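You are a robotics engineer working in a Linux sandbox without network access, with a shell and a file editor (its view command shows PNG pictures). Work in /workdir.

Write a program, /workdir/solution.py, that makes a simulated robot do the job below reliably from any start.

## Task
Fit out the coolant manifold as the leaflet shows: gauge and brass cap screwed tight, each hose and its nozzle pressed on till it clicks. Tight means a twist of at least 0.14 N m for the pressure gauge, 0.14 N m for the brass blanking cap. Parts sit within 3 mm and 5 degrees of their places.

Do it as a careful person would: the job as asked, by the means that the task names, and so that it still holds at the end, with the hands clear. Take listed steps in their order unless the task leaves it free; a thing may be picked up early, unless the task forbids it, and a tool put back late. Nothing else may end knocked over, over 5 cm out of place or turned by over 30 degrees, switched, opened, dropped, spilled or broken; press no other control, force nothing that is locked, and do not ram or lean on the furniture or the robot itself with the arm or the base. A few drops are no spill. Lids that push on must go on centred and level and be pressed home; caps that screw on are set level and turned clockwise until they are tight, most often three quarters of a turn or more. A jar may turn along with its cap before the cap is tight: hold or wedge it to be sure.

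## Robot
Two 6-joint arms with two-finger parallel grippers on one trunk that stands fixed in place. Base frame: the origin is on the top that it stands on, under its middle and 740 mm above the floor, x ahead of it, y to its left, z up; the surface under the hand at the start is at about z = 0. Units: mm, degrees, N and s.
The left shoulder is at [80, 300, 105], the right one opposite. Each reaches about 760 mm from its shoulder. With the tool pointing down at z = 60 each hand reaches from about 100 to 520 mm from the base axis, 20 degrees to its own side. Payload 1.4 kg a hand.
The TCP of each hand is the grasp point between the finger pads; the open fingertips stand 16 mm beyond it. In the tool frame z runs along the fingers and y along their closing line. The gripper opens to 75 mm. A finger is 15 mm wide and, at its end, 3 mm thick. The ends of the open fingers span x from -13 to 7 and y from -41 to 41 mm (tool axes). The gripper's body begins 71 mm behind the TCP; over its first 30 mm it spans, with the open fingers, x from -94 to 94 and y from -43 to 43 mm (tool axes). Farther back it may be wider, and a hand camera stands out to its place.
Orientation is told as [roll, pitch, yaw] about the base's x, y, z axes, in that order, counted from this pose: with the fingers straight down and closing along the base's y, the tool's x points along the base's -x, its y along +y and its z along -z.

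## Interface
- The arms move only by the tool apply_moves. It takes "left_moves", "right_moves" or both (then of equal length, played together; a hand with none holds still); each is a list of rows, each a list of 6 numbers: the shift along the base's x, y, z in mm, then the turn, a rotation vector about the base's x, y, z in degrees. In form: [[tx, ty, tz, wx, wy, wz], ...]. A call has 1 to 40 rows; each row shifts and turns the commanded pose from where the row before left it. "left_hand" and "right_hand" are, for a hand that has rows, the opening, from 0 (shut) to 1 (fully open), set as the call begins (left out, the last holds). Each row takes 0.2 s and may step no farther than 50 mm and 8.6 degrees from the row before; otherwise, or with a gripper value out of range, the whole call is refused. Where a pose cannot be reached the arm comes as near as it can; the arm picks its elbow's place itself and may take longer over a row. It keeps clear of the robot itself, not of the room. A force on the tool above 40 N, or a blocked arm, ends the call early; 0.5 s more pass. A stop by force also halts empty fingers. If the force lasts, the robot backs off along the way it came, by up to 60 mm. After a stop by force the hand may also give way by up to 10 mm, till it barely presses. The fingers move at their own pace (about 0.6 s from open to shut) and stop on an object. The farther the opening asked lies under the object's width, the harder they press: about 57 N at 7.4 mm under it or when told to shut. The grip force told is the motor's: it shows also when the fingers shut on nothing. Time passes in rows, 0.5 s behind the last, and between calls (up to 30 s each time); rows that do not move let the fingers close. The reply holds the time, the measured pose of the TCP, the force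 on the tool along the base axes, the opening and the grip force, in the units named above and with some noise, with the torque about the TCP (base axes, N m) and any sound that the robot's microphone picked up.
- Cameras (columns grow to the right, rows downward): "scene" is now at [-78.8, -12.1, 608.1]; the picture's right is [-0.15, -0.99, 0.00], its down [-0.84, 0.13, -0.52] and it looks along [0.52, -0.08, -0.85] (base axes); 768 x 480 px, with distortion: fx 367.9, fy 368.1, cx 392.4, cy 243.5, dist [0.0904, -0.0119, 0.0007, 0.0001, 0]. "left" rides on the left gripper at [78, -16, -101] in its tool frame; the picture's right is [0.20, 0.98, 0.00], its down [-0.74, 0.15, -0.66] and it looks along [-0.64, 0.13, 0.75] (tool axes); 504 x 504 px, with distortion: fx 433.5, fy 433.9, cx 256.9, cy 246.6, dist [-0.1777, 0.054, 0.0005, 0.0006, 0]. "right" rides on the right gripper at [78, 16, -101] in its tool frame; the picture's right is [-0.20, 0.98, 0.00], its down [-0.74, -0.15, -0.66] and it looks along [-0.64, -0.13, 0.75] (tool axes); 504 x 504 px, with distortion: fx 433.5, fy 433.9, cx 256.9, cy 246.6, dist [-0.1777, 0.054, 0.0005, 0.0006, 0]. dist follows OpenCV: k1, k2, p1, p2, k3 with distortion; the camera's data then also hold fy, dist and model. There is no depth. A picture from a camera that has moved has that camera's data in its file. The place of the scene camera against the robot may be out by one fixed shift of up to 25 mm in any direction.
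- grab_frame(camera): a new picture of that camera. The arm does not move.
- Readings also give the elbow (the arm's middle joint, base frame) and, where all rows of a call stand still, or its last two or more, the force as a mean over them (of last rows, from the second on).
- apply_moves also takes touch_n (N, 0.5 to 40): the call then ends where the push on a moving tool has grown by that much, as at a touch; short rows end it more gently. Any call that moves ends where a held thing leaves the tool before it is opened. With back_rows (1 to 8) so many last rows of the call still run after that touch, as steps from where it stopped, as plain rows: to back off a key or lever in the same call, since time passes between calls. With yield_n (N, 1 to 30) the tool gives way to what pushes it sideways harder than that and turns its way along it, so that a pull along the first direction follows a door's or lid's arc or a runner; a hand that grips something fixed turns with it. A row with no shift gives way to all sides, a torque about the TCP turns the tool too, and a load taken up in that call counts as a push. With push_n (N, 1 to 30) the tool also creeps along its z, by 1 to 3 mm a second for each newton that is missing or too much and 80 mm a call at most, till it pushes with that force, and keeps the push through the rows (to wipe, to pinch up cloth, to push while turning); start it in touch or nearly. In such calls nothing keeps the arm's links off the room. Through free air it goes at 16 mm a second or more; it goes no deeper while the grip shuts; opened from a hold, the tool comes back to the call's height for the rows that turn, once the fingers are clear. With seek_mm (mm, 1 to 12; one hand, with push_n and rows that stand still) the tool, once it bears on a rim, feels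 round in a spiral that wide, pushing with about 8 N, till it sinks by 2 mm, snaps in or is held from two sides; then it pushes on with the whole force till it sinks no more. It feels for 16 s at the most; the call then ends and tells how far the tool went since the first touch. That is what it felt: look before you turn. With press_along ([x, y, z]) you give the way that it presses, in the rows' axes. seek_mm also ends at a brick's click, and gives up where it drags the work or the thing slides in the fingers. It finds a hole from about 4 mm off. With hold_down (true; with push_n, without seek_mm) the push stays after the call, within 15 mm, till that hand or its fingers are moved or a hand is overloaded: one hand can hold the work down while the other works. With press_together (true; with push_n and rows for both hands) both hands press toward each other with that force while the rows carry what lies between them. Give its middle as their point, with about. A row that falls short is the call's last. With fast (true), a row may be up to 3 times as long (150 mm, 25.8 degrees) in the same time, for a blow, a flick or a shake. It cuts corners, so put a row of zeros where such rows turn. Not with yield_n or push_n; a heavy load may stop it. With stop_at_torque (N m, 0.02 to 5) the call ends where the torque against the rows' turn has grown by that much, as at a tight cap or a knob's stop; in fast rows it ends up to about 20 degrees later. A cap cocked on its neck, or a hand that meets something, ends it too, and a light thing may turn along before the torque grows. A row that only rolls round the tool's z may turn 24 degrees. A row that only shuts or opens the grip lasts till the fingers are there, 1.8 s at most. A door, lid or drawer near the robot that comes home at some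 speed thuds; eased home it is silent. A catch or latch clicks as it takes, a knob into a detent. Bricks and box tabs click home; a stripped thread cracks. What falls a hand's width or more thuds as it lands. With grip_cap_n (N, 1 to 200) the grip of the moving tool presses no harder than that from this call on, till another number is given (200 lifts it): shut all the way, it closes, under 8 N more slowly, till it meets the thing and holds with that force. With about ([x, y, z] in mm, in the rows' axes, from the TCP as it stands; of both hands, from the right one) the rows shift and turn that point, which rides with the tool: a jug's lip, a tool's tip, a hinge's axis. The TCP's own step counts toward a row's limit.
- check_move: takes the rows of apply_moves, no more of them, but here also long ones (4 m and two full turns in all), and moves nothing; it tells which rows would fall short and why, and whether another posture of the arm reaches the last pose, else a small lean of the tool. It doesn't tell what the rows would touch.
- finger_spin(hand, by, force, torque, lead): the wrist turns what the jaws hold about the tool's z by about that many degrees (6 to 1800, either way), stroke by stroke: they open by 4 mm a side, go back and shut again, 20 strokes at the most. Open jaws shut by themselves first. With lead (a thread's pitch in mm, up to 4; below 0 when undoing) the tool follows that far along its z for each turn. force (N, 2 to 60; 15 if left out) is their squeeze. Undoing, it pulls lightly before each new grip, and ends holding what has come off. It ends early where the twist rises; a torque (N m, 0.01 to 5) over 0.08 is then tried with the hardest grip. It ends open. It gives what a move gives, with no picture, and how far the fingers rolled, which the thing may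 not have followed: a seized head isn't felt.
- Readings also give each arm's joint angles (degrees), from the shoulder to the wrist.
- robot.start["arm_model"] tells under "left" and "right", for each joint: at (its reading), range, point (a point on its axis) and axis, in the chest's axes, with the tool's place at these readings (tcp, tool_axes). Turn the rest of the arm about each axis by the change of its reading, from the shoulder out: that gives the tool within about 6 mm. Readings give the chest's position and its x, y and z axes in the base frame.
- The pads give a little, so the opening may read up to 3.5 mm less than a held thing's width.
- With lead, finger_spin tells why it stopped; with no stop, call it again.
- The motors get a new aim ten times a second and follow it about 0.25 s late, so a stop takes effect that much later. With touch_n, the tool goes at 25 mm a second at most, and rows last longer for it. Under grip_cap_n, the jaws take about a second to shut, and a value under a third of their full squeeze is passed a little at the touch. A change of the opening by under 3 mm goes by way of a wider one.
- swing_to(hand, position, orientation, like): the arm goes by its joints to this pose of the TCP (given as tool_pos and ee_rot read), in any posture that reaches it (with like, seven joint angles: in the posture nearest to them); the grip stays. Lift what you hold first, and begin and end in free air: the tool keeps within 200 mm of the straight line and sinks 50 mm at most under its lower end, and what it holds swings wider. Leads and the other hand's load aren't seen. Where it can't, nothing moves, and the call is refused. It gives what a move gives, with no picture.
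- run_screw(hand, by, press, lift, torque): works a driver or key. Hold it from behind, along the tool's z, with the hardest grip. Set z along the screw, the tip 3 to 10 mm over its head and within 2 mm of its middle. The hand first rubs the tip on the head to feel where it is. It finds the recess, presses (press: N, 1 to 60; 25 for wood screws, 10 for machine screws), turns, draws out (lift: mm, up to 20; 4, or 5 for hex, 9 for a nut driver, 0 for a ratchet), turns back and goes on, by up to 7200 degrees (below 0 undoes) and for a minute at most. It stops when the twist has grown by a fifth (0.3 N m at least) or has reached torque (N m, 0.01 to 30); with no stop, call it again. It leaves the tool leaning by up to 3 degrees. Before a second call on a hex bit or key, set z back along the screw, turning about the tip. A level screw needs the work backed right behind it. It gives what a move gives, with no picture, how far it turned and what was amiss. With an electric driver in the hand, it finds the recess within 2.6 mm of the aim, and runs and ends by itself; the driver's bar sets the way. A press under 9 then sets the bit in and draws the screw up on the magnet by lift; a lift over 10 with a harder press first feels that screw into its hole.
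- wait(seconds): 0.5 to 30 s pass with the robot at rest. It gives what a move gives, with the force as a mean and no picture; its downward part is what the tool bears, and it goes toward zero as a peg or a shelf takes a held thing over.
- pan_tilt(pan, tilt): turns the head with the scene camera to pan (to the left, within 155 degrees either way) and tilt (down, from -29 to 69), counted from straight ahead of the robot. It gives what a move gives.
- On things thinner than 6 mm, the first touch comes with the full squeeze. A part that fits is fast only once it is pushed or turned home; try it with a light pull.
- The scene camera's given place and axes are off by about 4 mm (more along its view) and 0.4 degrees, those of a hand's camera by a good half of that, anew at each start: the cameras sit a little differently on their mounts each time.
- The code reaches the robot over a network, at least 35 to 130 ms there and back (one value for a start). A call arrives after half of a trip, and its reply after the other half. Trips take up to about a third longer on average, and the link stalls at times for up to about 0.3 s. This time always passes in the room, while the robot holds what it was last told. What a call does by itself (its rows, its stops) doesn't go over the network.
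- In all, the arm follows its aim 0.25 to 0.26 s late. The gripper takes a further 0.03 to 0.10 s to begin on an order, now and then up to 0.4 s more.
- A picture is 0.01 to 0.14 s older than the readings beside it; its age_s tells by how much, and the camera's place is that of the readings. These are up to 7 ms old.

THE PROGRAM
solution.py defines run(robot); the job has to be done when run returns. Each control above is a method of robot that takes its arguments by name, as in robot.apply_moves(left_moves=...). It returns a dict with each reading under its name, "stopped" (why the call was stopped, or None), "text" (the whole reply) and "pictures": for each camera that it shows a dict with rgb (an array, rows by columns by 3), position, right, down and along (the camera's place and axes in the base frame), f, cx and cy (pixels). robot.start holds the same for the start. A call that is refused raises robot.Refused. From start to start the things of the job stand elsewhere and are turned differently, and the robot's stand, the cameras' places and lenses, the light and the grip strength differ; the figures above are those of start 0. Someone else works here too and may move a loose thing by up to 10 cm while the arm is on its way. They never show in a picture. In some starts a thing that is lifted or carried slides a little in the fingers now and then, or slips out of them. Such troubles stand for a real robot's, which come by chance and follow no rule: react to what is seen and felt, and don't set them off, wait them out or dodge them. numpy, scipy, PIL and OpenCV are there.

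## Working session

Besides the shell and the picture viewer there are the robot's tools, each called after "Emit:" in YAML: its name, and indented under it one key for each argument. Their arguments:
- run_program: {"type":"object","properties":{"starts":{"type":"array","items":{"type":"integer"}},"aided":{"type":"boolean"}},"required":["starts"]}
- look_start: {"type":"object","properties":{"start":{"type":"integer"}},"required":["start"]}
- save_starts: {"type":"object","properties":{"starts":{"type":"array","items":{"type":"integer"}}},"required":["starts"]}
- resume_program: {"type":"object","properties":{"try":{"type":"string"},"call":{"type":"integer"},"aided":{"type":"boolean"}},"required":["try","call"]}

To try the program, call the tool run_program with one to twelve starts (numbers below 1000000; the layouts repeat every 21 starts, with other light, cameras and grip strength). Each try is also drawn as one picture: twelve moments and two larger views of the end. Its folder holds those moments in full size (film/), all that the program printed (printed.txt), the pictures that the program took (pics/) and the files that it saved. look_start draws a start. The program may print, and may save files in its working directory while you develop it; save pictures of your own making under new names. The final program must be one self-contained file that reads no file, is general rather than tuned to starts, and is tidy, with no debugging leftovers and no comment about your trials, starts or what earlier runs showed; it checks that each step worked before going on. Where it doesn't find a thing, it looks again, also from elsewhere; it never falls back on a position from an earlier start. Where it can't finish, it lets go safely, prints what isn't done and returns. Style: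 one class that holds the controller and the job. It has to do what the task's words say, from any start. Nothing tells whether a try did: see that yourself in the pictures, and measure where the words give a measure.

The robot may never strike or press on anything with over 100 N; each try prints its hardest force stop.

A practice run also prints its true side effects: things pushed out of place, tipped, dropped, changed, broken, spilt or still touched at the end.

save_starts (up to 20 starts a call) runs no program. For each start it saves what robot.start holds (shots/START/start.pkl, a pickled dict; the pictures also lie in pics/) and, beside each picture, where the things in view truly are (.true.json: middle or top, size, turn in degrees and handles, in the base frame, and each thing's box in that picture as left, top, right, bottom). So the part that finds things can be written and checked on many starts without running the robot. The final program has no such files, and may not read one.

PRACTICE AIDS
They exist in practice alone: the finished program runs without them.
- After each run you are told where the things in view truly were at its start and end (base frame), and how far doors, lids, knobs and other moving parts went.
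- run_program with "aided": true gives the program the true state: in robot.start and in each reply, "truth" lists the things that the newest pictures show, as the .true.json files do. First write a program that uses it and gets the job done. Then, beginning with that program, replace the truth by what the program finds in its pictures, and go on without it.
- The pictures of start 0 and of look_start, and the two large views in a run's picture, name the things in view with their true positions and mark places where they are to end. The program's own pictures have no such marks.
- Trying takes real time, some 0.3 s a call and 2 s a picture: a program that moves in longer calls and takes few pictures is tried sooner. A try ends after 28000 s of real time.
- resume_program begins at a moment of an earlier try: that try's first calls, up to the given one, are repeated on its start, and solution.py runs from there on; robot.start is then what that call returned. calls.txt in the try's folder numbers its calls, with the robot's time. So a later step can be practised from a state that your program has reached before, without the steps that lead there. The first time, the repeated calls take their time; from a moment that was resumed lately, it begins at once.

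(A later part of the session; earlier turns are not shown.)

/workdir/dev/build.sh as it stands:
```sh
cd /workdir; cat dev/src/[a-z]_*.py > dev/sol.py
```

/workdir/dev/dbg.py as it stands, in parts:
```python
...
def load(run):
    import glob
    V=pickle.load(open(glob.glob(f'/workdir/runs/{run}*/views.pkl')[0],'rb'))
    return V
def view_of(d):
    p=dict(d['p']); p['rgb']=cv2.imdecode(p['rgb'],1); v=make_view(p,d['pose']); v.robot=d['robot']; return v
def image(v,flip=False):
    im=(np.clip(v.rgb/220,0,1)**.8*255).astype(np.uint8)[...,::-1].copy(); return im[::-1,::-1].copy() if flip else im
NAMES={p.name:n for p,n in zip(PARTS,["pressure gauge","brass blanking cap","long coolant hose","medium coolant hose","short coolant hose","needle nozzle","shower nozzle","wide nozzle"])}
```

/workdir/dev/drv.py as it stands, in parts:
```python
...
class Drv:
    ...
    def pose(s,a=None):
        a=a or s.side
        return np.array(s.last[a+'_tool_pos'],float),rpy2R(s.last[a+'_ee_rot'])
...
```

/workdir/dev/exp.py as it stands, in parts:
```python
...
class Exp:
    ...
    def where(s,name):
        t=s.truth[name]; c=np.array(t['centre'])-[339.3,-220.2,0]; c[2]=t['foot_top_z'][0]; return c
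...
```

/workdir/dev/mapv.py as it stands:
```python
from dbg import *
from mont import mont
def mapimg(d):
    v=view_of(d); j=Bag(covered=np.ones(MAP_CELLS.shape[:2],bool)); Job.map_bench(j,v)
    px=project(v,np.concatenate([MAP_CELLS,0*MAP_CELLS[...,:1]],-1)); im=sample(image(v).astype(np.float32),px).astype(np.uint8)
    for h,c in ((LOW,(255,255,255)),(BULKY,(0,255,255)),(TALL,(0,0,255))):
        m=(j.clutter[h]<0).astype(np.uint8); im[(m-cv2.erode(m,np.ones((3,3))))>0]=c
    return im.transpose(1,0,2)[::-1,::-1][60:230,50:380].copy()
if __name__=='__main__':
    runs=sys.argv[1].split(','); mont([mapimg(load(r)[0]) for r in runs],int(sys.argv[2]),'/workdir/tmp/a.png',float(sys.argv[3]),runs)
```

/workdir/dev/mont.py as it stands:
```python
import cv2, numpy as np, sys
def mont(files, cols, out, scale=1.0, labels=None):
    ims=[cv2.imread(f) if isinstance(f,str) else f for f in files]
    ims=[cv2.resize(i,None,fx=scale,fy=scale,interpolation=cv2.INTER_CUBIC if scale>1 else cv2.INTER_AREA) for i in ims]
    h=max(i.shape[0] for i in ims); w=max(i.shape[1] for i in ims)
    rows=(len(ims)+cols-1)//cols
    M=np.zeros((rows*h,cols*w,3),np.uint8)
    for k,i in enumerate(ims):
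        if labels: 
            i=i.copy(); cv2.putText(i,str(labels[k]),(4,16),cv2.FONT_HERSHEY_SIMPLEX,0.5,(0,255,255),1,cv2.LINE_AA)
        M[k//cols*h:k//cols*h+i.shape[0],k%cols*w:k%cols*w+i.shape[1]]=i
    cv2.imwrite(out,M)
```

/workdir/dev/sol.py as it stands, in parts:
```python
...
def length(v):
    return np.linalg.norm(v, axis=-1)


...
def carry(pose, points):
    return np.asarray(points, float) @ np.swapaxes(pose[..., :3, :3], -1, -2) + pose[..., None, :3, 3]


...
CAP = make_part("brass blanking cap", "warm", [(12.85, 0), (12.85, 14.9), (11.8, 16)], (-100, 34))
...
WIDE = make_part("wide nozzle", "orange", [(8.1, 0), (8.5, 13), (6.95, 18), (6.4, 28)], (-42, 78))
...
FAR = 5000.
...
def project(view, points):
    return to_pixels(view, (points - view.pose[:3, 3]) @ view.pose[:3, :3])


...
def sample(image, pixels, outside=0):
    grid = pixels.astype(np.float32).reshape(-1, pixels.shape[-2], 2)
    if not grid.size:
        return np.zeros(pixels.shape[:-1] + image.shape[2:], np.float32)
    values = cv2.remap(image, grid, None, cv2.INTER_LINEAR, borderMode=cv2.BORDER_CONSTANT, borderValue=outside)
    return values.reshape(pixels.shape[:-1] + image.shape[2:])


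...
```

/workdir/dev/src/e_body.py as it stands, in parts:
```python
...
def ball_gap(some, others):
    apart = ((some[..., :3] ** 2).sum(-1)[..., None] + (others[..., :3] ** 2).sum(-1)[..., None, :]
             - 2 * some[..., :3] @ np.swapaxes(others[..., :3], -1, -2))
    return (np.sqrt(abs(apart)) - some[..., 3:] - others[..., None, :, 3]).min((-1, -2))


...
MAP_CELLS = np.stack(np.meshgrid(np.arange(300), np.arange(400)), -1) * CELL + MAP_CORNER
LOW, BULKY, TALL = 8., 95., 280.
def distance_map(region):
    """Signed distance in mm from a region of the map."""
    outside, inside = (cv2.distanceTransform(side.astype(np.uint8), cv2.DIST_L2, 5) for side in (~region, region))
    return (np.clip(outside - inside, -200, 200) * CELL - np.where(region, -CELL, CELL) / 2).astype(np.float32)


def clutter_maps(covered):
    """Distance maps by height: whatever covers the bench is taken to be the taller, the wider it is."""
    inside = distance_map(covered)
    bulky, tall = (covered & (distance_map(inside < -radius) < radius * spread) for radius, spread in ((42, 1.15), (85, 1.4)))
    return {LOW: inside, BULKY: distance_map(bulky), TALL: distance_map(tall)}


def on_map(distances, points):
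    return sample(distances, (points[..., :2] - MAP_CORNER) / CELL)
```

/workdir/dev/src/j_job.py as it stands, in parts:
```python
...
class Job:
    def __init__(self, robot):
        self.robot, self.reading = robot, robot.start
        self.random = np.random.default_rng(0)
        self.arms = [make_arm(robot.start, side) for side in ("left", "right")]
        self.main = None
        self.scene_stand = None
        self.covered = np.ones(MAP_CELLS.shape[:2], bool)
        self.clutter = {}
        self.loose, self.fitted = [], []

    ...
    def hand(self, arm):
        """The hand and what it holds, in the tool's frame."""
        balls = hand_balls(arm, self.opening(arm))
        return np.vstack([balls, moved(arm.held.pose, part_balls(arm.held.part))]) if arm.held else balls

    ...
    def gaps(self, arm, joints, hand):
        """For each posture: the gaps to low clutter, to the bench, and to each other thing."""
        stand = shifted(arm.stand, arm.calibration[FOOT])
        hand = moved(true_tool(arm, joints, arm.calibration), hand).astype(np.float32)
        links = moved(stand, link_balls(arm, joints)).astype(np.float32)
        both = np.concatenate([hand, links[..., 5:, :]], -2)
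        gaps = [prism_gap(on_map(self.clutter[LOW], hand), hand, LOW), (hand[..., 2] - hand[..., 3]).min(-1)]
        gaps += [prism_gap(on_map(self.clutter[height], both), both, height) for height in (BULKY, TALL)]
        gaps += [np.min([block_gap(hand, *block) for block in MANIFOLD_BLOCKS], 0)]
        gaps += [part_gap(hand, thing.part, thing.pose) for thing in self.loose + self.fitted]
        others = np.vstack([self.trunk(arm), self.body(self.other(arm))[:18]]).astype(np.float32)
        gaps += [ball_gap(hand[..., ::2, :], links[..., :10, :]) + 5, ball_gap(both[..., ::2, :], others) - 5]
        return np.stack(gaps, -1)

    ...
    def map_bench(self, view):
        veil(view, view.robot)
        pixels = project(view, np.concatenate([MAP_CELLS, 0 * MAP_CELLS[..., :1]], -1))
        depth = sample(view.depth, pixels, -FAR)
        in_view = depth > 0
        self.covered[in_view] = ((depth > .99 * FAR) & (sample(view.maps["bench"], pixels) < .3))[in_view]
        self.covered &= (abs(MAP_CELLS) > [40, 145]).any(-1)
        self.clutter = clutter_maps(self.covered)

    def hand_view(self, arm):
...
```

Emit:
run_program:
  starts: [11,12,13,14,15,16,17,18,19,20]
  aided: true

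```text
start 11: the program ran to its end; ended at 85 s after 70 calls; force stops 0; side effects: none; picture: runs/021_start11/film.png
truly, at the start (base frame, mm): pressure gauge middle [214.0, 326.0, 17.0], turned -147.0 degrees; brass blanking cap middle [205.0, 155.0, 8.0], turned -7.0 degrees; long coolant hose middle [525.0, 251.0, 63.0], turned -149.0 degrees; medium coolant hose middle [497.0, 297.0, 49.0], turned -149.0 degrees; short coolant hose middle [407.0, 164.0, 25.0], turned -82.0 degrees; needle nozzle middle [344.0, 142.0, 20.0], turned -92.0 degrees; shower nozzle middle [345.0, 64.0, 16.0], turned 120.0 degrees; wide nozzle middle [135.0, -72.0, 14.0], turned 79.0 degrees; hose peg board middle [482.0, 320.0, 9.0], turned -149.0 degrees; engraving point middle [520.0, 439.0, 42.0], turned -135.0 degrees; spot drill middle [559.0, 400.0, 43.0], turned -135.0 degrees; edge finder middle [480.0, 479.0, 45.0], turned -135.0 degrees; ball stylus middle [599.0, 360.0, 47.0], turned -135.0 degrees; collet block middle [559.0, 438.0, 9.0], turned -135.0 degrees; blue collet middle [558.0, 477.0, 23.0], turned -135.0 degrees; yellow collet middle [518.0, 517.0, 23.0], turned -135.0 degrees
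truly, at the end (base frame, mm): pressure gauge middle [214.0, 326.0, 17.0], turned -147.0 degrees; brass blanking cap middle [205.0, 155.0, 8.0], turned -7.0 degrees; long coolant hose middle [525.0, 251.0, 63.0], turned -149.0 degrees; medium coolant hose middle [497.0, 297.0, 49.0], turned -149.0 degrees; short coolant hose middle [407.0, 164.0, 25.0], turned -82.0 degrees; wide nozzle middle [135.0, -72.0, 14.0], turned 79.0 degrees; nozzle peg board middle [152.0, 25.0, 9.0], turned -135.0 degrees; coolant manifold leaflet middle [510.0, 10.0, 133.0], turned -136.0 degrees

start 12: the program ran to its end; ended at 77 s after 66 calls; force stops 0; side effects: none; picture: runs/021_start12/film.png
truly, at the start (base frame, mm): pressure gauge middle [173.0, -213.0, 17.0], turned 75.0 degrees; brass blanking cap middle [354.0, -356.0, 13.0], turned -81.0 degrees; long coolant hose middle [403.0, -13.0, 63.0], turned -90.0 degrees; medium coolant hose middle [349.0, -13.0, 49.0], turned -90.0 degrees; short coolant hose middle [242.0, -209.0, 25.0], turned 88.0 degrees; needle nozzle middle [419.0, -203.0, 20.0], turned -172.0 degrees; shower nozzle middle [258.0, -503.0, 16.0], turned -48.0 degrees; yellow collet middle [419.0, 182.0, 23.0], turned -90.0 degrees; blue collet middle [363.0, 182.0, 23.0], turned -90.0 degrees; blue collet middle [307.0, 182.0, 23.0], turned -90.0 degrees; knurled collet nut middle [255.0, 289.0, 11.0], turned -90.0 degrees; nozzle peg board middle [339.0, -412.0, 9.0], turned -89.0 degrees; knurled collet nut middle [255.0, 363.0, 11.0], turned -90.0 degrees; ball stylus middle [419.0, 128.0, 47.0], turned -90.0 degrees; spot drill middle [363.0, 128.0, 43.0], turned -90.0 degrees; collet block middle [335.0, 155.0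, 9.0], turned -90.0 degrees
truly, at the end (base frame, mm): pressure gauge middle [173.0, -213.0, 17.0], turned 75.0 degrees; brass blanking cap middle [354.0, -356.0, 13.0], turned -81.0 degrees; long coolant hose middle [403.0, -13.0, 63.0], turned -90.0 degrees; medium coolant hose middle [349.0, -13.0, 49.0], turned -90.0 degrees; short coolant hose middle [242.0, -209.0, 25.0], turned 88.0 degrees; needle nozzle middle [419.0, -203.0, 20.0], turned -172.0 degrees; shower nozzle middle [258.0, -503.0, 16.0], turned -48.0 degrees; wide nozzle middle [242.0, -409.0, 24.0], turned 127.0 degrees; nozzle peg board middle [339.0, -412.0, 9.0], turned -89.0 degrees; coolant manifold leaflet middle [590.0, -250.0, 133.0], turned -82.0 degrees; hose peg board middle [322.0, -13.0, 9.0], turned -90.0 degrees; blue collet middle [307.0, 182.0, 23.0], turned -90.0 degrees; blue collet middle [363.0, 182.0, 23.0], turned -90.0 degrees; knurled collet nut middle [255.0, 289.0, 11.0], turned -90.0 degrees; spot drill middle [363.0, 128.0, 43.0], turned -90.0 degrees; edge finder middle [251.0, 128.0, 45.0], turned -90.0 degrees

start 13: the program ran to its end; ended at 79 s after 69 calls; force stops 0; side effects: none; picture: runs/021_start13/film.png
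truly, at the start (base frame, mm): pressure gauge middle [306.0, -220.0, 17.0], turned 111.0 degrees; brass blanking cap middle [129.0, 13.0, 8.0], turned -8.0 degrees; long coolant hose middle [382.0, 121.0, 63.0], turned -90.0 degrees; medium coolant hose middle [328.0, 121.0, 49.0], turned -90.0 degrees; short coolant hose middle [365.0, -121.0, 25.0], turned -54.0 degrees; needle nozzle middle [285.0, -233.0, 6.0], turned 134.0 degrees; shower nozzle middle [250.0, -393.0, 16.0], turned 27.0 degrees; wide nozzle middle [322.0, -286.0, 24.0], turned -40.0 degrees; ball stylus middle [319.0, 228.0, 47.0], turned -90.0 degrees; yellow collet middle [319.0, 282.0, 23.0], turned -90.0 degrees; spot drill middle [263.0, 228.0, 43.0], turned -90.0 degrees; blue collet middle [263.0, 282.0, 23.0], turned -90.0 degrees; hose peg board middle [301.0, 121.0, 9.0], turned -90.0 degrees; nozzle peg board middle [268.0, -306.0, 9.0], turned -91.0 degrees; coolant manifold leaflet middle [508.0, -156.0, 133.0], turned -92.0 degrees; collet block middle [235.0, 255.0, 9.0], turned -90.0 degrees
truly, at the end (base frame, mm): pressure gauge middle [306.0, -220.0, 17.0], turned 111.0 degrees; brass blanking cap middle [129.0, 13.0, 8.0], turned -8.0 degrees; long coolant hose middle [382.0, 121.0, 63.0], turned -90.0 degrees; medium coolant hose middle [328.0, 121.0, 49.0], turned -90.0 degrees; short coolant hose middle [365.0, -121.0, 25.0], turned -54.0 degrees; needle nozzle middle [285.0, -233.0, 6.0], turned 134.0 degrees; shower nozzle middle [250.0, -393.0, 16.0], turned 27.0 degrees; wide nozzle middle [322.0, -286.0, 24.0], turned -40.0 degrees; nozzle peg board middle [268.0, -306.0, 9.0], turned -91.0 degrees; coolant manifold leaflet middle [508.0, -156.0, 133.0],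 turned -92.0 degrees; ball stylus middle [319.0, 228.0, 47.0], turned -90.0 degrees; hose peg board middle [301.0, 121.0, 9.0], turned -90.0 degrees; spot drill middle [263.0, 228.0, 43.0], turned -90.0 degrees; yellow collet middle [319.0, 282.0, 23.0], turned -90.0 degrees; blue collet middle [263.0, 282.0, 23.0], turned -90.0 degrees; engraving point middle [207.0, 228.0, 42.0], turned -90.0 degrees

start 14: the program ran to its end; ended at 7 s after 3 calls; force stops 0; side effects: none; picture: runs/021_start14/film.png
truly, at the start (base frame, mm): pressure gauge middle [433.0, -264.0, 17.0], turned 11.0 degrees; brass blanking cap middle [172.0, -329.0, 8.0], turned -42.0 degrees; long coolant hose middle [366.0, -28.0, 63.0], turned -118.0 degrees; medium coolant hose middle [319.0, -3.0, 49.0], turned -118.0 degrees; short coolant hose middle [423.0, -161.0, 25.0], turned 123.0 degrees; needle nozzle middle [223.0, -220.0, 20.0], turned 109.0 degrees; shower nozzle middle [284.0, -318.0, 16.0], turned 69.0 degrees; wide nozzle middle [249.0, -117.0, 14.0], turned 86.0 degrees; yellow collet middle [419.0, 182.0, 23.0], turned -90.0 degrees; blue collet middle [363.0, 182.0, 23.0], turned -90.0 degrees; blue collet middle [307.0, 182.0, 23.0], turned -90.0 degrees; coolant manifold leaflet middle [574.0, -293.0, 133.0], turned -91.0 degrees; knurled collet nut middle [255.0, 289.0, 11.0], turned -90.0 degrees; nozzle peg board middle [340.0, -425.0, 9.0], turned -90.0 degrees; ball stylus middle [419.0, 128.0, 47.0], turned -90.0 degrees; knurled collet nut middle [255.0, 363.0, 11.0], turned -90.0 degrees
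truly, at the end (base frame, mm): pressure gauge middle [433.0, -264.0, 17.0], turned 11.0 degrees; brass blanking cap middle [172.0, -329.0, 8.0], turned -42.0 degrees; long coolant hose middle [366.0, -28.0, 63.0], turned -118.0 degrees; medium coolant hose middle [319.0, -3.0, 49.0], turned -118.0 degrees; short coolant hose middle [423.0, -161.0, 25.0], turned 123.0 degrees; needle nozzle middle [223.0, -220.0, 20.0], turned 109.0 degrees; shower nozzle middle [284.0, -318.0, 16.0], turned 69.0 degrees; wide nozzle middle [249.0, -117.0, 14.0], turned 86.0 degrees; coolant manifold leaflet middle [574.0, -293.0, 133.0], turned -91.0 degrees; blue collet middle [363.0, 182.0, 23.0], turned -90.0 degrees; blue collet middle [307.0, 182.0, 23.0], turned -90.0 degrees; spot drill middle [363.0, 128.0, 43.0], turned -90.0 degrees; knurled collet nut middle [255.0, 289.0, 11.0], turned -90.0 degrees; edge finder middle [251.0, 128.0, 45.0], turned -90.0 degrees; engraving point middle [307.0, 128.0, 42.0], turned -90.0 degrees; yellow collet middle [419.0, 182.0, 23.0], turned -90.0 degrees

start 15: the program ran to its end; ended at 81 s after 69 calls; force stops 0; side effects: none; picture: runs/021_start15/film.png
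truly, at the start (base frame, mm): pressure gauge middle [426.0, -250.0, 17.0], turned -97.0 degrees; brass blanking cap middle [253.0, -231.0, 8.0], turned 29.0 degrees; long coolant hose middle [529.0, -11.0, 63.0], turned -94.0 degrees; medium coolant hose middle [475.0, -7.0, 49.0], turned -94.0 degrees; short coolant hose middle [58.0, -117.0, 25.0], turned 95.0 degrees; needle nozzle middle [270.0, -186.0, 20.0], turned -134.0 degrees; shower nozzle middle [258.0, -311.0, 16.0], turned -46.0 degrees; wide nozzle middle [183.0, -239.0, 14.0], turned -67.0 degrees; yellow collet middle [419.0, 182.0, 23.0], turned -90.0 degrees; blue collet middle [363.0, 182.0, 23.0], turned -90.0 degrees; blue collet middle [307.0, 182.0, 23.0], turned -90.0 degrees; knurled collet nut middle [255.0, 289.0, 11.0], turned -90.0 degrees; nozzle peg board middle [340.0, -425.0, 9.0], turned -90.0 degrees; ball stylus middle [419.0, 128.0, 47.0], turned -90.0 degrees; spot drill middle [363.0, 128.0, 43.0], turned -90.0 degrees; knurled collet nut middle [255.0, 363.0, 11.0], turned -90.0 degrees
truly, at the end (base frame, mm): brass blanking cap middle [253.0, -231.0, 8.0], turned 29.0 degrees; long coolant hose middle [529.0, -11.0, 63.0], turned -94.0 degrees; medium coolant hose middle [475.0, -7.0, 49.0], turned -94.0 degrees; short coolant hose middle [58.0, -117.0, 25.0], turned 95.0 degrees; needle nozzle middle [270.0, -186.0, 20.0], turned -134.0 degrees; shower nozzle middle [258.0, -311.0, 16.0], turned -46.0 degrees; wide nozzle middle [183.0, -239.0, 14.0], turned -67.0 degrees; nozzle peg board middle [340.0, -425.0, 9.0], turned -90.0 degrees; edge finder middle [251.0, 128.0, 45.0], turned -90.0 degrees; hose peg board middle [448.0, -5.0, 9.0], turned -94.0 degrees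; engraving point middle [307.0, 128.0, 42.0], turned -90.0 degrees; spot drill middle [363.0, 128.0, 43.0], turned -90.0 degrees; yellow collet middle [251.0, 182.0, 23.0], turned -90.0 degrees; collet block middle [335.0, 155.0, 9.0], turned -90.0 degrees; blue collet middle [363.0, 182.0, 23.0], turned -90.0 degrees; blue collet middle [307.0, 182.0, 23.0], turned -90.0 degrees

start 16: the program ran to its end; ended at 78 s after 69 calls; force stops 0; side effects: none; picture: runs/021_start16/film.png
truly, at the start (base frame, mm): pressure gauge middle [244.0, -305.0, 17.0], turned -77.0 degrees; brass blanking cap middle [176.0, -198.0, 8.0], turned -137.0 degrees; long coolant hose middle [289.0, -11.0, 63.0], turned -73.0 degrees; medium coolant hose middle [238.0, -27.0, 49.0], turned -73.0 degrees; short coolant hose middle [417.0, 14.0, 25.0], turned -98.0 degrees; needle nozzle middle [251.0, -198.0, 20.0], turned -84.0 degrees; shower nozzle middle [275.0, -518.0, 16.0], turned 24.0 degrees; yellow collet middle [419.0, 182.0, 23.0], turned -90.0 degrees; blue collet middle [363.0, 182.0, 23.0], turned -90.0 degrees; blue collet middle [307.0, 182.0, 23.0], turned -90.0 degrees; knurled collet nut middle [255.0, 289.0, 11.0], turned -90.0 degrees; nozzle peg board middle [340.0, -425.0, 9.0], turned -90.0 degrees; ball stylus middle [419.0, 128.0, 47.0], turned -90.0 degrees; knurled collet nut middle [255.0, 363.0, 11.0], turned -90.0 degrees; spot drill middle [363.0, 128.0, 43.0], turned -90.0 degrees; collet block middle [335.0, 155.0, 9.0], turned -90.0 degrees
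truly, at the end (base frame, mm): pressure gauge middle [244.0, -305.0, 17.0], turned -77.0 degrees; brass blanking cap middle [176.0, -198.0, 8.0], turned -137.0 degrees; long coolant hose middle [289.0, -11.0, 63.0], turned -73.0 degrees; medium coolant hose middle [238.0, -27.0, 49.0], turned -73.0 degrees; short coolant hose middle [417.0, 14.0, 25.0], turned -98.0 degrees; needle nozzle middle [251.0, -198.0, 20.0], turned -84.0 degrees; shower nozzle middle [275.0, -518.0, 16.0], turned 24.0 degrees; wide nozzle middle [354.0, -468.0, 14.0], turned 88.0 degrees; nozzle peg board middle [340.0, -425.0, 9.0], turned -90.0 degrees; coolant manifold leaflet middle [597.0, -232.0, 133.0], turned -94.0 degrees; hose peg board middle [212.0, -35.0, 9.0], turned -73.0 degrees; blue collet middle [363.0, 182.0, 23.0], turned -90.0 degrees; blue collet middle [307.0, 182.0, 23.0], turned -90.0 degrees; spot drill middle [363.0, 128.0, 43.0], turned -90.0 degrees; knurled collet nut middle [255.0, 289.0, 11.0], turned -90.0 degrees; edge finder middle [251.0, 128.0, 45.0], turned -90.0 degrees

start 17: the program ran to its end; ended at 77 s after 69 calls; force stops 0; side effects: none; picture: runs/021_start17/film.png
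truly, at the start (base frame, mm): pressure gauge middle [311.0, 330.0, 17.0], turned -108.0 degrees; brass blanking cap middle [233.0, 277.0, 8.0], turned 93.0 degrees; long coolant hose middle [520.0, 325.0, 63.0], turned -121.0 degrees; medium coolant hose middle [474.0, 353.0, 49.0], turned -121.0 degrees; short coolant hose middle [237.0, 374.0, 25.0], turned -166.0 degrees; needle nozzle middle [389.0, 164.0, 20.0], turned -169.0 degrees; shower nozzle middle [149.0, 178.0, 16.0], turned -125.0 degrees; wide nozzle middle [-8.0, 196.0, 14.0], turned 106.0 degrees; hose peg board middle [451.0, 367.0, 9.0], turned -121.0 degrees; spot drill middle [559.0, 400.0, 43.0], turned -135.0 degrees; edge finder middle [480.0, 479.0, 45.0], turned -135.0 degrees; ball stylus middle [599.0, 360.0, 47.0], turned -135.0 degrees; collet block middle [559.0, 438.0, 9.0], turned -135.0 degrees; blue collet middle [558.0, 477.0, 23.0], turned -135.0 degrees; yellow collet middle [518.0, 517.0, 23.0], turned -135.0 degrees; coolant manifold leaflet middle [471.0, 23.0, 133.0], turned -133.0 degrees
truly, at the end (base frame, mm): pressure gauge middle [311.0, 330.0, 17.0], turned -108.0 degrees; brass blanking cap middle [233.0, 277.0, 8.0], turned 93.0 degrees; long coolant hose middle [520.0, 325.0, 63.0], turned -121.0 degrees; medium coolant hose middle [474.0, 353.0, 49.0], turned -121.0 degrees; short coolant hose middle [237.0, 374.0, 25.0], turned -166.0 degrees; needle nozzle middle [389.0, 164.0, 20.0], turned -169.0 degrees; shower nozzle middle [149.0, 178.0, 16.0], turned -125.0 degrees; wide nozzle middle [-8.0, 196.0, 14.0], turned 106.0 degrees; nozzle peg board middle [152.0, 25.0, 9.0], turned -135.0 degrees

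start 18: the program ran to its end; ended at 75 s after 66 calls; force stops 0; side effects: none; picture: runs/021_start18/film.png
truly, at the start (base frame, mm): pressure gauge middle [428.0, -287.0, 17.0], turned -58.0 degrees; brass blanking cap middle [137.0, -271.0, 8.0], turned 148.0 degrees; long coolant hose middle [357.0, -46.0, 63.0], turned -111.0 degrees; medium coolant hose middle [306.0, -27.0, 49.0], turned -111.0 degrees; short coolant hose middle [273.0, -292.0, 25.0], turned 94.0 degrees; needle nozzle middle [249.0, -128.0, 20.0], turned 88.0 degrees; wide nozzle middle [201.0, -372.0, 14.0], turned 119.0 degrees; yellow collet middle [419.0, 182.0, 23.0], turned -90.0 degrees; blue collet middle [363.0, 182.0, 23.0], turned -90.0 degrees; blue collet middle [307.0, 182.0, 23.0], turned -90.0 degrees; knurled collet nut middle [255.0, 289.0, 11.0], turned -90.0 degrees; nozzle peg board middle [340.0, -425.0, 9.0], turned -90.0 degrees; ball stylus middle [419.0, 128.0, 47.0], turned -90.0 degrees; spot drill middle [363.0, 128.0, 43.0], turned -90.0 degrees; knurled collet nut middle [255.0, 363.0, 11.0], turned -90.0 degrees; collet block middle [335.0, 155.0, 9.0], turned -90.0 degrees
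truly, at the end (base frame, mm): pressure gauge middle [428.0, -287.0, 17.0], turned -58.0 degrees; brass blanking cap middle [137.0, -271.0, 8.0], turned 148.0 degrees; long coolant hose middle [357.0, -46.0, 63.0], turned -111.0 degrees; medium coolant hose middle [306.0, -27.0, 49.0], turned -111.0 degrees; short coolant hose middle [273.0, -292.0, 25.0], turned 94.0 degrees; needle nozzle middle [249.0, -128.0, 20.0], turned 88.0 degrees; shower nozzle middle [292.0, -520.0, 16.0], turned 144.0 degrees; wide nozzle middle [201.0, -372.0, 14.0], turned 119.0 degrees; nozzle peg board middle [340.0, -425.0, 9.0], turned -90.0 degrees; hose peg board middle [281.0, -17.0, 9.0], turned -111.0 degrees; coolant manifold leaflet middle [595.0, -291.0, 133.0], turned -92.0 degrees; blue collet middle [363.0, 182.0, 23.0], turned -90.0 degrees; blue collet middle [307.0, 182.0, 23.0], turned -90.0 degrees; spot drill middle [363.0, 128.0, 43.0], turned -90.0 degrees; knurled collet nut middle [255.0, 289.0, 11.0], turned -90.0 degrees; edge finder middle [251.0, 128.0, 45.0], turned -90.0 degrees

start 19: the program ran to its end; ended at 94 s after 78 calls; force stops 0; side effects: none; picture: runs/021_start19/film.png
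truly, at the start (base frame, mm): pressure gauge middle [448.0, -122.0, 17.0], turned -130.0 degrees; brass blanking cap middle [378.0, -71.0, 8.0], turned -121.0 degrees; long coolant hose middle [520.0, 93.0, 63.0], turned -88.0 degrees; medium coolant hose middle [466.0, 91.0, 49.0], turned -88.0 degrees; short coolant hose middle [283.0, -195.0, 8.0], turned 85.0 degrees; needle nozzle middle [350.0, -411.0, 20.0], turned 42.0 degrees; shower nozzle middle [211.0, -192.0, 16.0], turned -92.0 degrees; wide nozzle middle [264.0, -348.0, 24.0], turned 39.0 degrees; yellow collet middle [419.0, 282.0, 23.0], turned -90.0 degrees; blue collet middle [363.0, 282.0, 23.0], turned -90.0 degrees; ball stylus middle [419.0, 228.0, 47.0], turned -90.0 degrees; spot drill middle [363.0, 228.0, 43.0], turned -90.0 degrees; blue collet middle [307.0, 282.0, 23.0], turned -90.0 degrees; collet block middle [335.0, 255.0, 9.0], turned -90.0 degrees; engraving point middle [307.0, 228.0, 42.0], turned -90.0 degrees; yellow collet middle [251.0, 282.0, 23.0], turned -90.0 degrees
truly, at the end (base frame, mm): pressure gauge middle [448.0, -122.0, 17.0], turned -130.0 degrees; brass blanking cap middle [378.0, -71.0, 8.0], turned -121.0 degrees; long coolant hose middle [520.0, 93.0, 63.0], turned -88.0 degrees; medium coolant hose middle [466.0, 91.0, 49.0], turned -88.0 degrees; short coolant hose middle [283.0, -195.0, 8.0], turned 85.0 degrees; needle nozzle middle [350.0, -411.0, 20.0], turned 42.0 degrees; shower nozzle middle [211.0, -192.0, 16.0], turned -92.0 degrees; wide nozzle middle [264.0, -348.0, 24.0], turned 39.0 degrees; nozzle peg board middle [252.0, -335.0, 9.0], turned -97.0 degrees; coolant manifold leaflet middle [613.0, -196.0, 133.0], turned -88.0 degrees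; spot drill middle [363.0, 228.0, 43.0], turned -90.0 degrees; edge finder middle [251.0, 228.0, 45.0], turned -90.0 degrees; engraving point middle [307.0, 228.0, 42.0], turned -90.0 degrees; ball stylus middle [419.0, 228.0, 47.0], turned -90.0 degrees; blue collet middle [363.0, 282.0, 23.0], turned -90.0 degrees; blue collet middle [307.0, 282.0, 23.0], turned -90.0 degrees

start 20: the program ran to its end; ended at 77 s after 69 calls; force stops 0; side effects: none; picture: runs/021_start20/film.png
truly, at the start (base frame, mm): pressure gauge middle [434.0, -163.0, 17.0], turned 180.0 degrees; brass blanking cap middle [228.0, -136.0, 8.0], turned -76.0 degrees; long coolant hose middle [435.0, 119.0, 63.0], turned -96.0 degrees; medium coolant hose middle [382.0, 124.0, 49.0], turned -96.0 degrees; short coolant hose middle [283.0, -27.0, 25.0], turned 71.0 degrees; needle nozzle middle [444.0, -78.0, 20.0], turned -108.0 degrees; shower nozzle middle [176.0, -190.0, 16.0], turned -49.0 degrees; wide nozzle middle [311.0, -400.0, 14.0], turned -129.0 degrees; yellow collet middle [419.0, 282.0, 23.0], turned -90.0 degrees; blue collet middle [363.0, 282.0, 23.0], turned -90.0 degrees; ball stylus middle [419.0, 228.0, 47.0], turned -90.0 degrees; spot drill middle [363.0, 228.0, 43.0], turned -90.0 degrees; blue collet middle [307.0, 282.0, 23.0], turned -90.0 degrees; nozzle peg board middle [340.0, -325.0, 9.0], turned -90.0 degrees; collet block middle [335.0, 255.0, 9.0], turned -90.0 degrees; engraving point middle [307.0, 228.0, 42.0], turned -90.0 degrees
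truly, at the end (base frame, mm): pressure gauge middle [434.0, -163.0, 17.0], turned 180.0 degrees; brass blanking cap middle [228.0, -136.0, 8.0], turned -76.0 degrees; long coolant hose middle [435.0, 119.0, 63.0], turned -96.0 degrees; medium coolant hose middle [382.0, 124.0, 49.0], turned -96.0 degrees; short coolant hose middle [283.0, -27.0, 25.0], turned 71.0 degrees; needle nozzle middle [444.0, -78.0, 20.0], turned -108.0 degrees; shower nozzle middle [176.0, -190.0, 16.0], turned -49.0 degrees; wide nozzle middle [311.0, -400.0, 14.0], turned -129.0 degrees; nozzle peg board middle [340.0, -325.0, 9.0], turned -90.0 degrees; coolant manifold leaflet middle [597.0, -117.0, 133.0], turned -88.0 degrees; edge finder middle [251.0, 228.0, 45.0], turned -90.0 degrees; spot drill middle [363.0, 228.0, 43.0], turned -90.0 degrees; engraving point middle [307.0, 228.0, 42.0], turned -90.0 degrees; ball stylus middle [419.0, 228.0, 47.0], turned -90.0 degrees; blue collet middle [307.0, 282.0, 23.0], turned -90.0 degrees; blue collet middle [363.0, 282.0, 23.0], turned -90.0 degrees
```

```bash
cd /workdir; grep -H -E "UNSEEN|NOVIEW|SETBACK|Trace|check" runs/02[01]_*/log.txt | cut -c1-160 | sed 's/runs.//;s/.log.txt//' | uniq -c; cd dev; python3 mapv.py $(ls ../runs | grep -E '^02[01]' | sed 's/$/\//' | tr -d '\n' | sed 's/\//,/g;s/,$//' ) 4 1.3
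```

```text
      1 020_start10:NOVIEW needle nozzle 220
      1 020_start2:UNSEEN needle nozzle
      1 020_start2:UNSEEN wide nozzle
      1 020_start4:NOVIEW wide nozzle 220
      1 020_start4:NOVIEW wide nozzle 180
      1 020_start6:NOVIEW needle nozzle 220
      1 020_start6:NOVIEW needle nozzle 180
      1 021_start12:NOVIEW pressure gauge 220
      1 021_start14:Traceback (most recent call last):
      1 021_start18:NOVIEW brass blanking cap 220
```

```bash
cd /workdir; tail -12 runs/021_start14/log.txt; grep -H -E "view [0-9]+ " runs/02[01]_*/log.txt | awk '$3<=6 && $5=="-"' | head; ls tmp/a.png
```

```text
  1 l 14 {'left_hand': 0.67} t 3.4 p [344.1 300.5 435.4] F [ 0.3 -0.7  0. ] M [0.03, 0.04, 0.0] o 50.1 0.1  
  2 r 14 {'right_hand': 0.67} t 6.8 p [ 344.1 -299.5  435. ] F [ 0.6 -1.1 -2.4] M [-0.02, 0.0, 0.0] o 50.2 0.0  
3 scene 0
Traceback (most recent call last):
  File "solution.py", line 6, in run
    j.begin(); j.learn_arm(j.main); j.log(j.main.calibration)
               ~~~~~~~~~~~^^^^^^^^
  File "/workdir/dev/sol.py", line 829, in learn_arm
    raise Setback(f"the {arm.side} hand's camera does not find the manifold")
sol.Setback: the right hand's camera does not find the manifold

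real time 8 cpu 1
runs/021_start19/log.txt:18 view 5 right - 
runs/021_start19/log.txt:21 view 6 right - 
tmp/a.png
```

View /workdir/tmp/a.png

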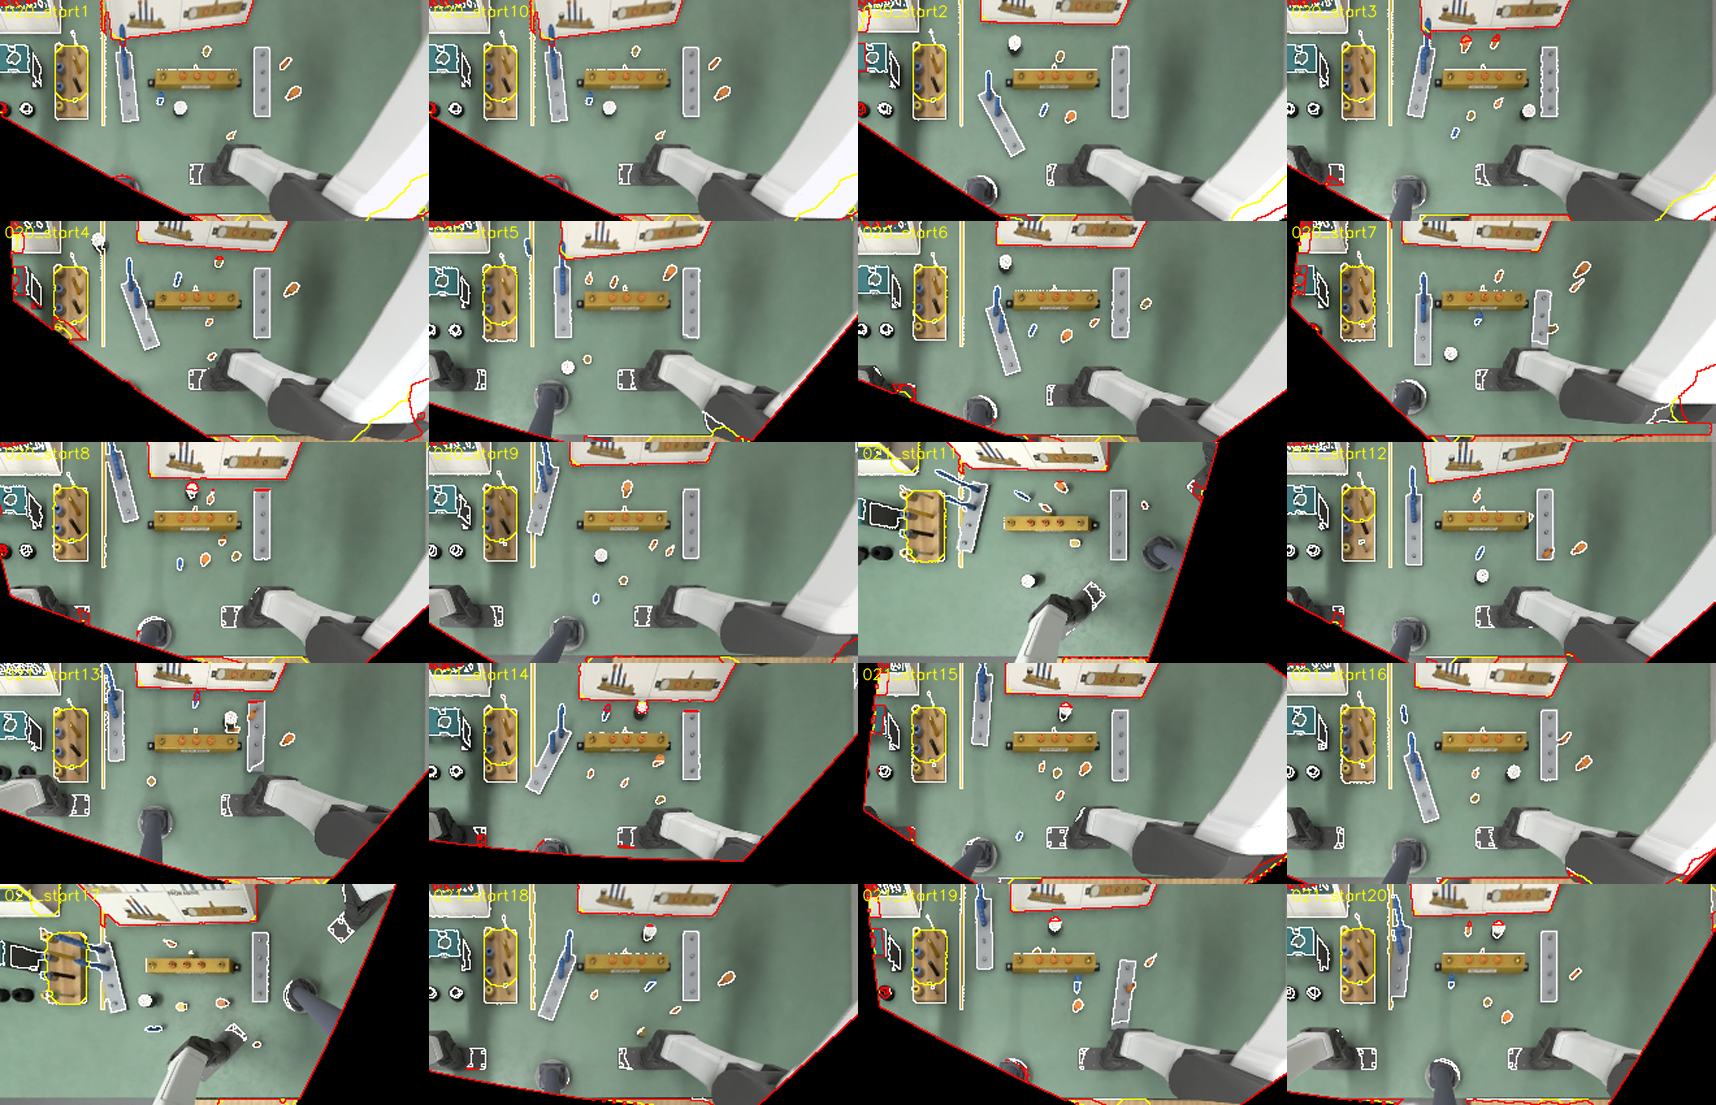

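```bash
cd /workdir; python3 - <<'EOF'
p='dev/src/e_body.py'; s=open(p).read()
a=s.index("def clutter_maps"); b=s.index("def on_map")
s=s[:a]+'''def clutter_maps(covered, unseen):
    """Distance maps by height: whatever covers the bench is taken to be the taller, the wider it is."""
    inside = distance_map(distance_map(distance_map(covered) < 6) < -6)

    def wider_than(radius, spread):
        return distance_map(inside < -radius) < radius * spread

    bulky, tall = (wider_than(radius, 1.4) & wider_than(32, 1.1) for radius in (41, 85))
    return {LOW: distance_map(covered), BULKY: distance_map(bulky | unseen), TALL: distance_map(tall)}


'''+s[b:]
open(p,'w').write(s)
p='dev/src/j_job.py'; s=open(p).read()
s=s.replace("        self.covered = np.ones(MAP_CELLS.shape[:2], bool)\n","        self.covered = np.zeros(MAP_CELLS.shape[:2], bool)\n        self.unseen = ~self.covered\n")
s=s.replace('''        in_view = depth > 0
        self.covered[in_view] = ((depth > .99 * FAR) & (sample(view.maps["bench"], pixels) < .3))[in_view]
        self.covered &= (abs(MAP_CELLS) > [40, 145]).any(-1)
        self.clutter = clutter_maps(self.covered)
''','''        self.covered = np.where(depth > .99 * FAR, sample(view.maps["bench"], pixels) < .3, self.covered)
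        self.covered &= (abs(MAP_CELLS) > [45, 145]).any(-1)
        self.unseen &= depth < 0
        self.clutter = clutter_maps(self.covered, self.unseen)
''')
s=s.replace("ball_gap(hand[..., ::2, :], links[..., :10, :]) + 5,","2.5 * ball_gap(hand[..., ::2, :], links[..., :10, :]) - 5,")
open(p,'w').write(s)
p='dev/dbg.py'; s=open(p).read()
s=s.replace("glob.glob(f'/workdir/runs/{run}*/views.pkl')[0]","(glob.glob(f'/workdir/runs/{run}/views.pkl')+glob.glob(f'/workdir/runs/{run}*/views.pkl'))[0]")
s+='''
DATA=['019_start0']+[f'020_start{i}' for i in range(1,11)]+[f'021_start{i}' for i in range(11,21) if i!=14]
def crop(v,point,half,size,flip=False):
    c=project(v,np.array([point],float))[0]; h=half*v.lens[0,0]/length(v.pose[:3,3]-point); k=size/2/h*(-1 if flip else 1)
    A=np.array([[k,0,size/2-k*c[0]],[0,k,size/2-k*c[1]]]); return cv2.warpAffine(image(v),A,(size,size),flags=cv2.INTER_CUBIC),A
'''
open(p,'w').write(s)
p='dev/mapv.py'; s=open(p).read()
s=s.replace("j=Bag(covered=np.ones(MAP_CELLS.shape[:2],bool))","j=Bag(covered=np.zeros(MAP_CELLS.shape[:2],bool),unseen=np.ones(MAP_CELLS.shape[:2],bool))")
open(p,'w').write(s)
EOF
sh dev/build.sh; cd dev; cat > t13.py <<'EOF'
from dbg import *
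from mont import mont
ims=[];lab=[]
for r in DATA:
    V=load(r); W=V[-1]['toworld']
    for p in (CAP,WIDE):
        t=V[0]['alltruth'].get(NAMES[p.name]) or V[-1]['alltruth'].get(NAMES[p.name]); c=carry(W,[t['centre']])[0]; c[2]=t['centre'][2]
        ims.append(crop(view_of(V[0]),c,32,110)[0]); lab.append(r[9:])
        d=[d for d in V if d.get('tag')==p.name]
        ims.append(crop(view_of(d[-1]),c,32,110,True)[0] if d else ims[-1]*0); lab.append('')
mont(ims,16,'/workdir/tmp/a.png',1,lab)
EOF
python3 t13.py
```

```text
(no output)
```

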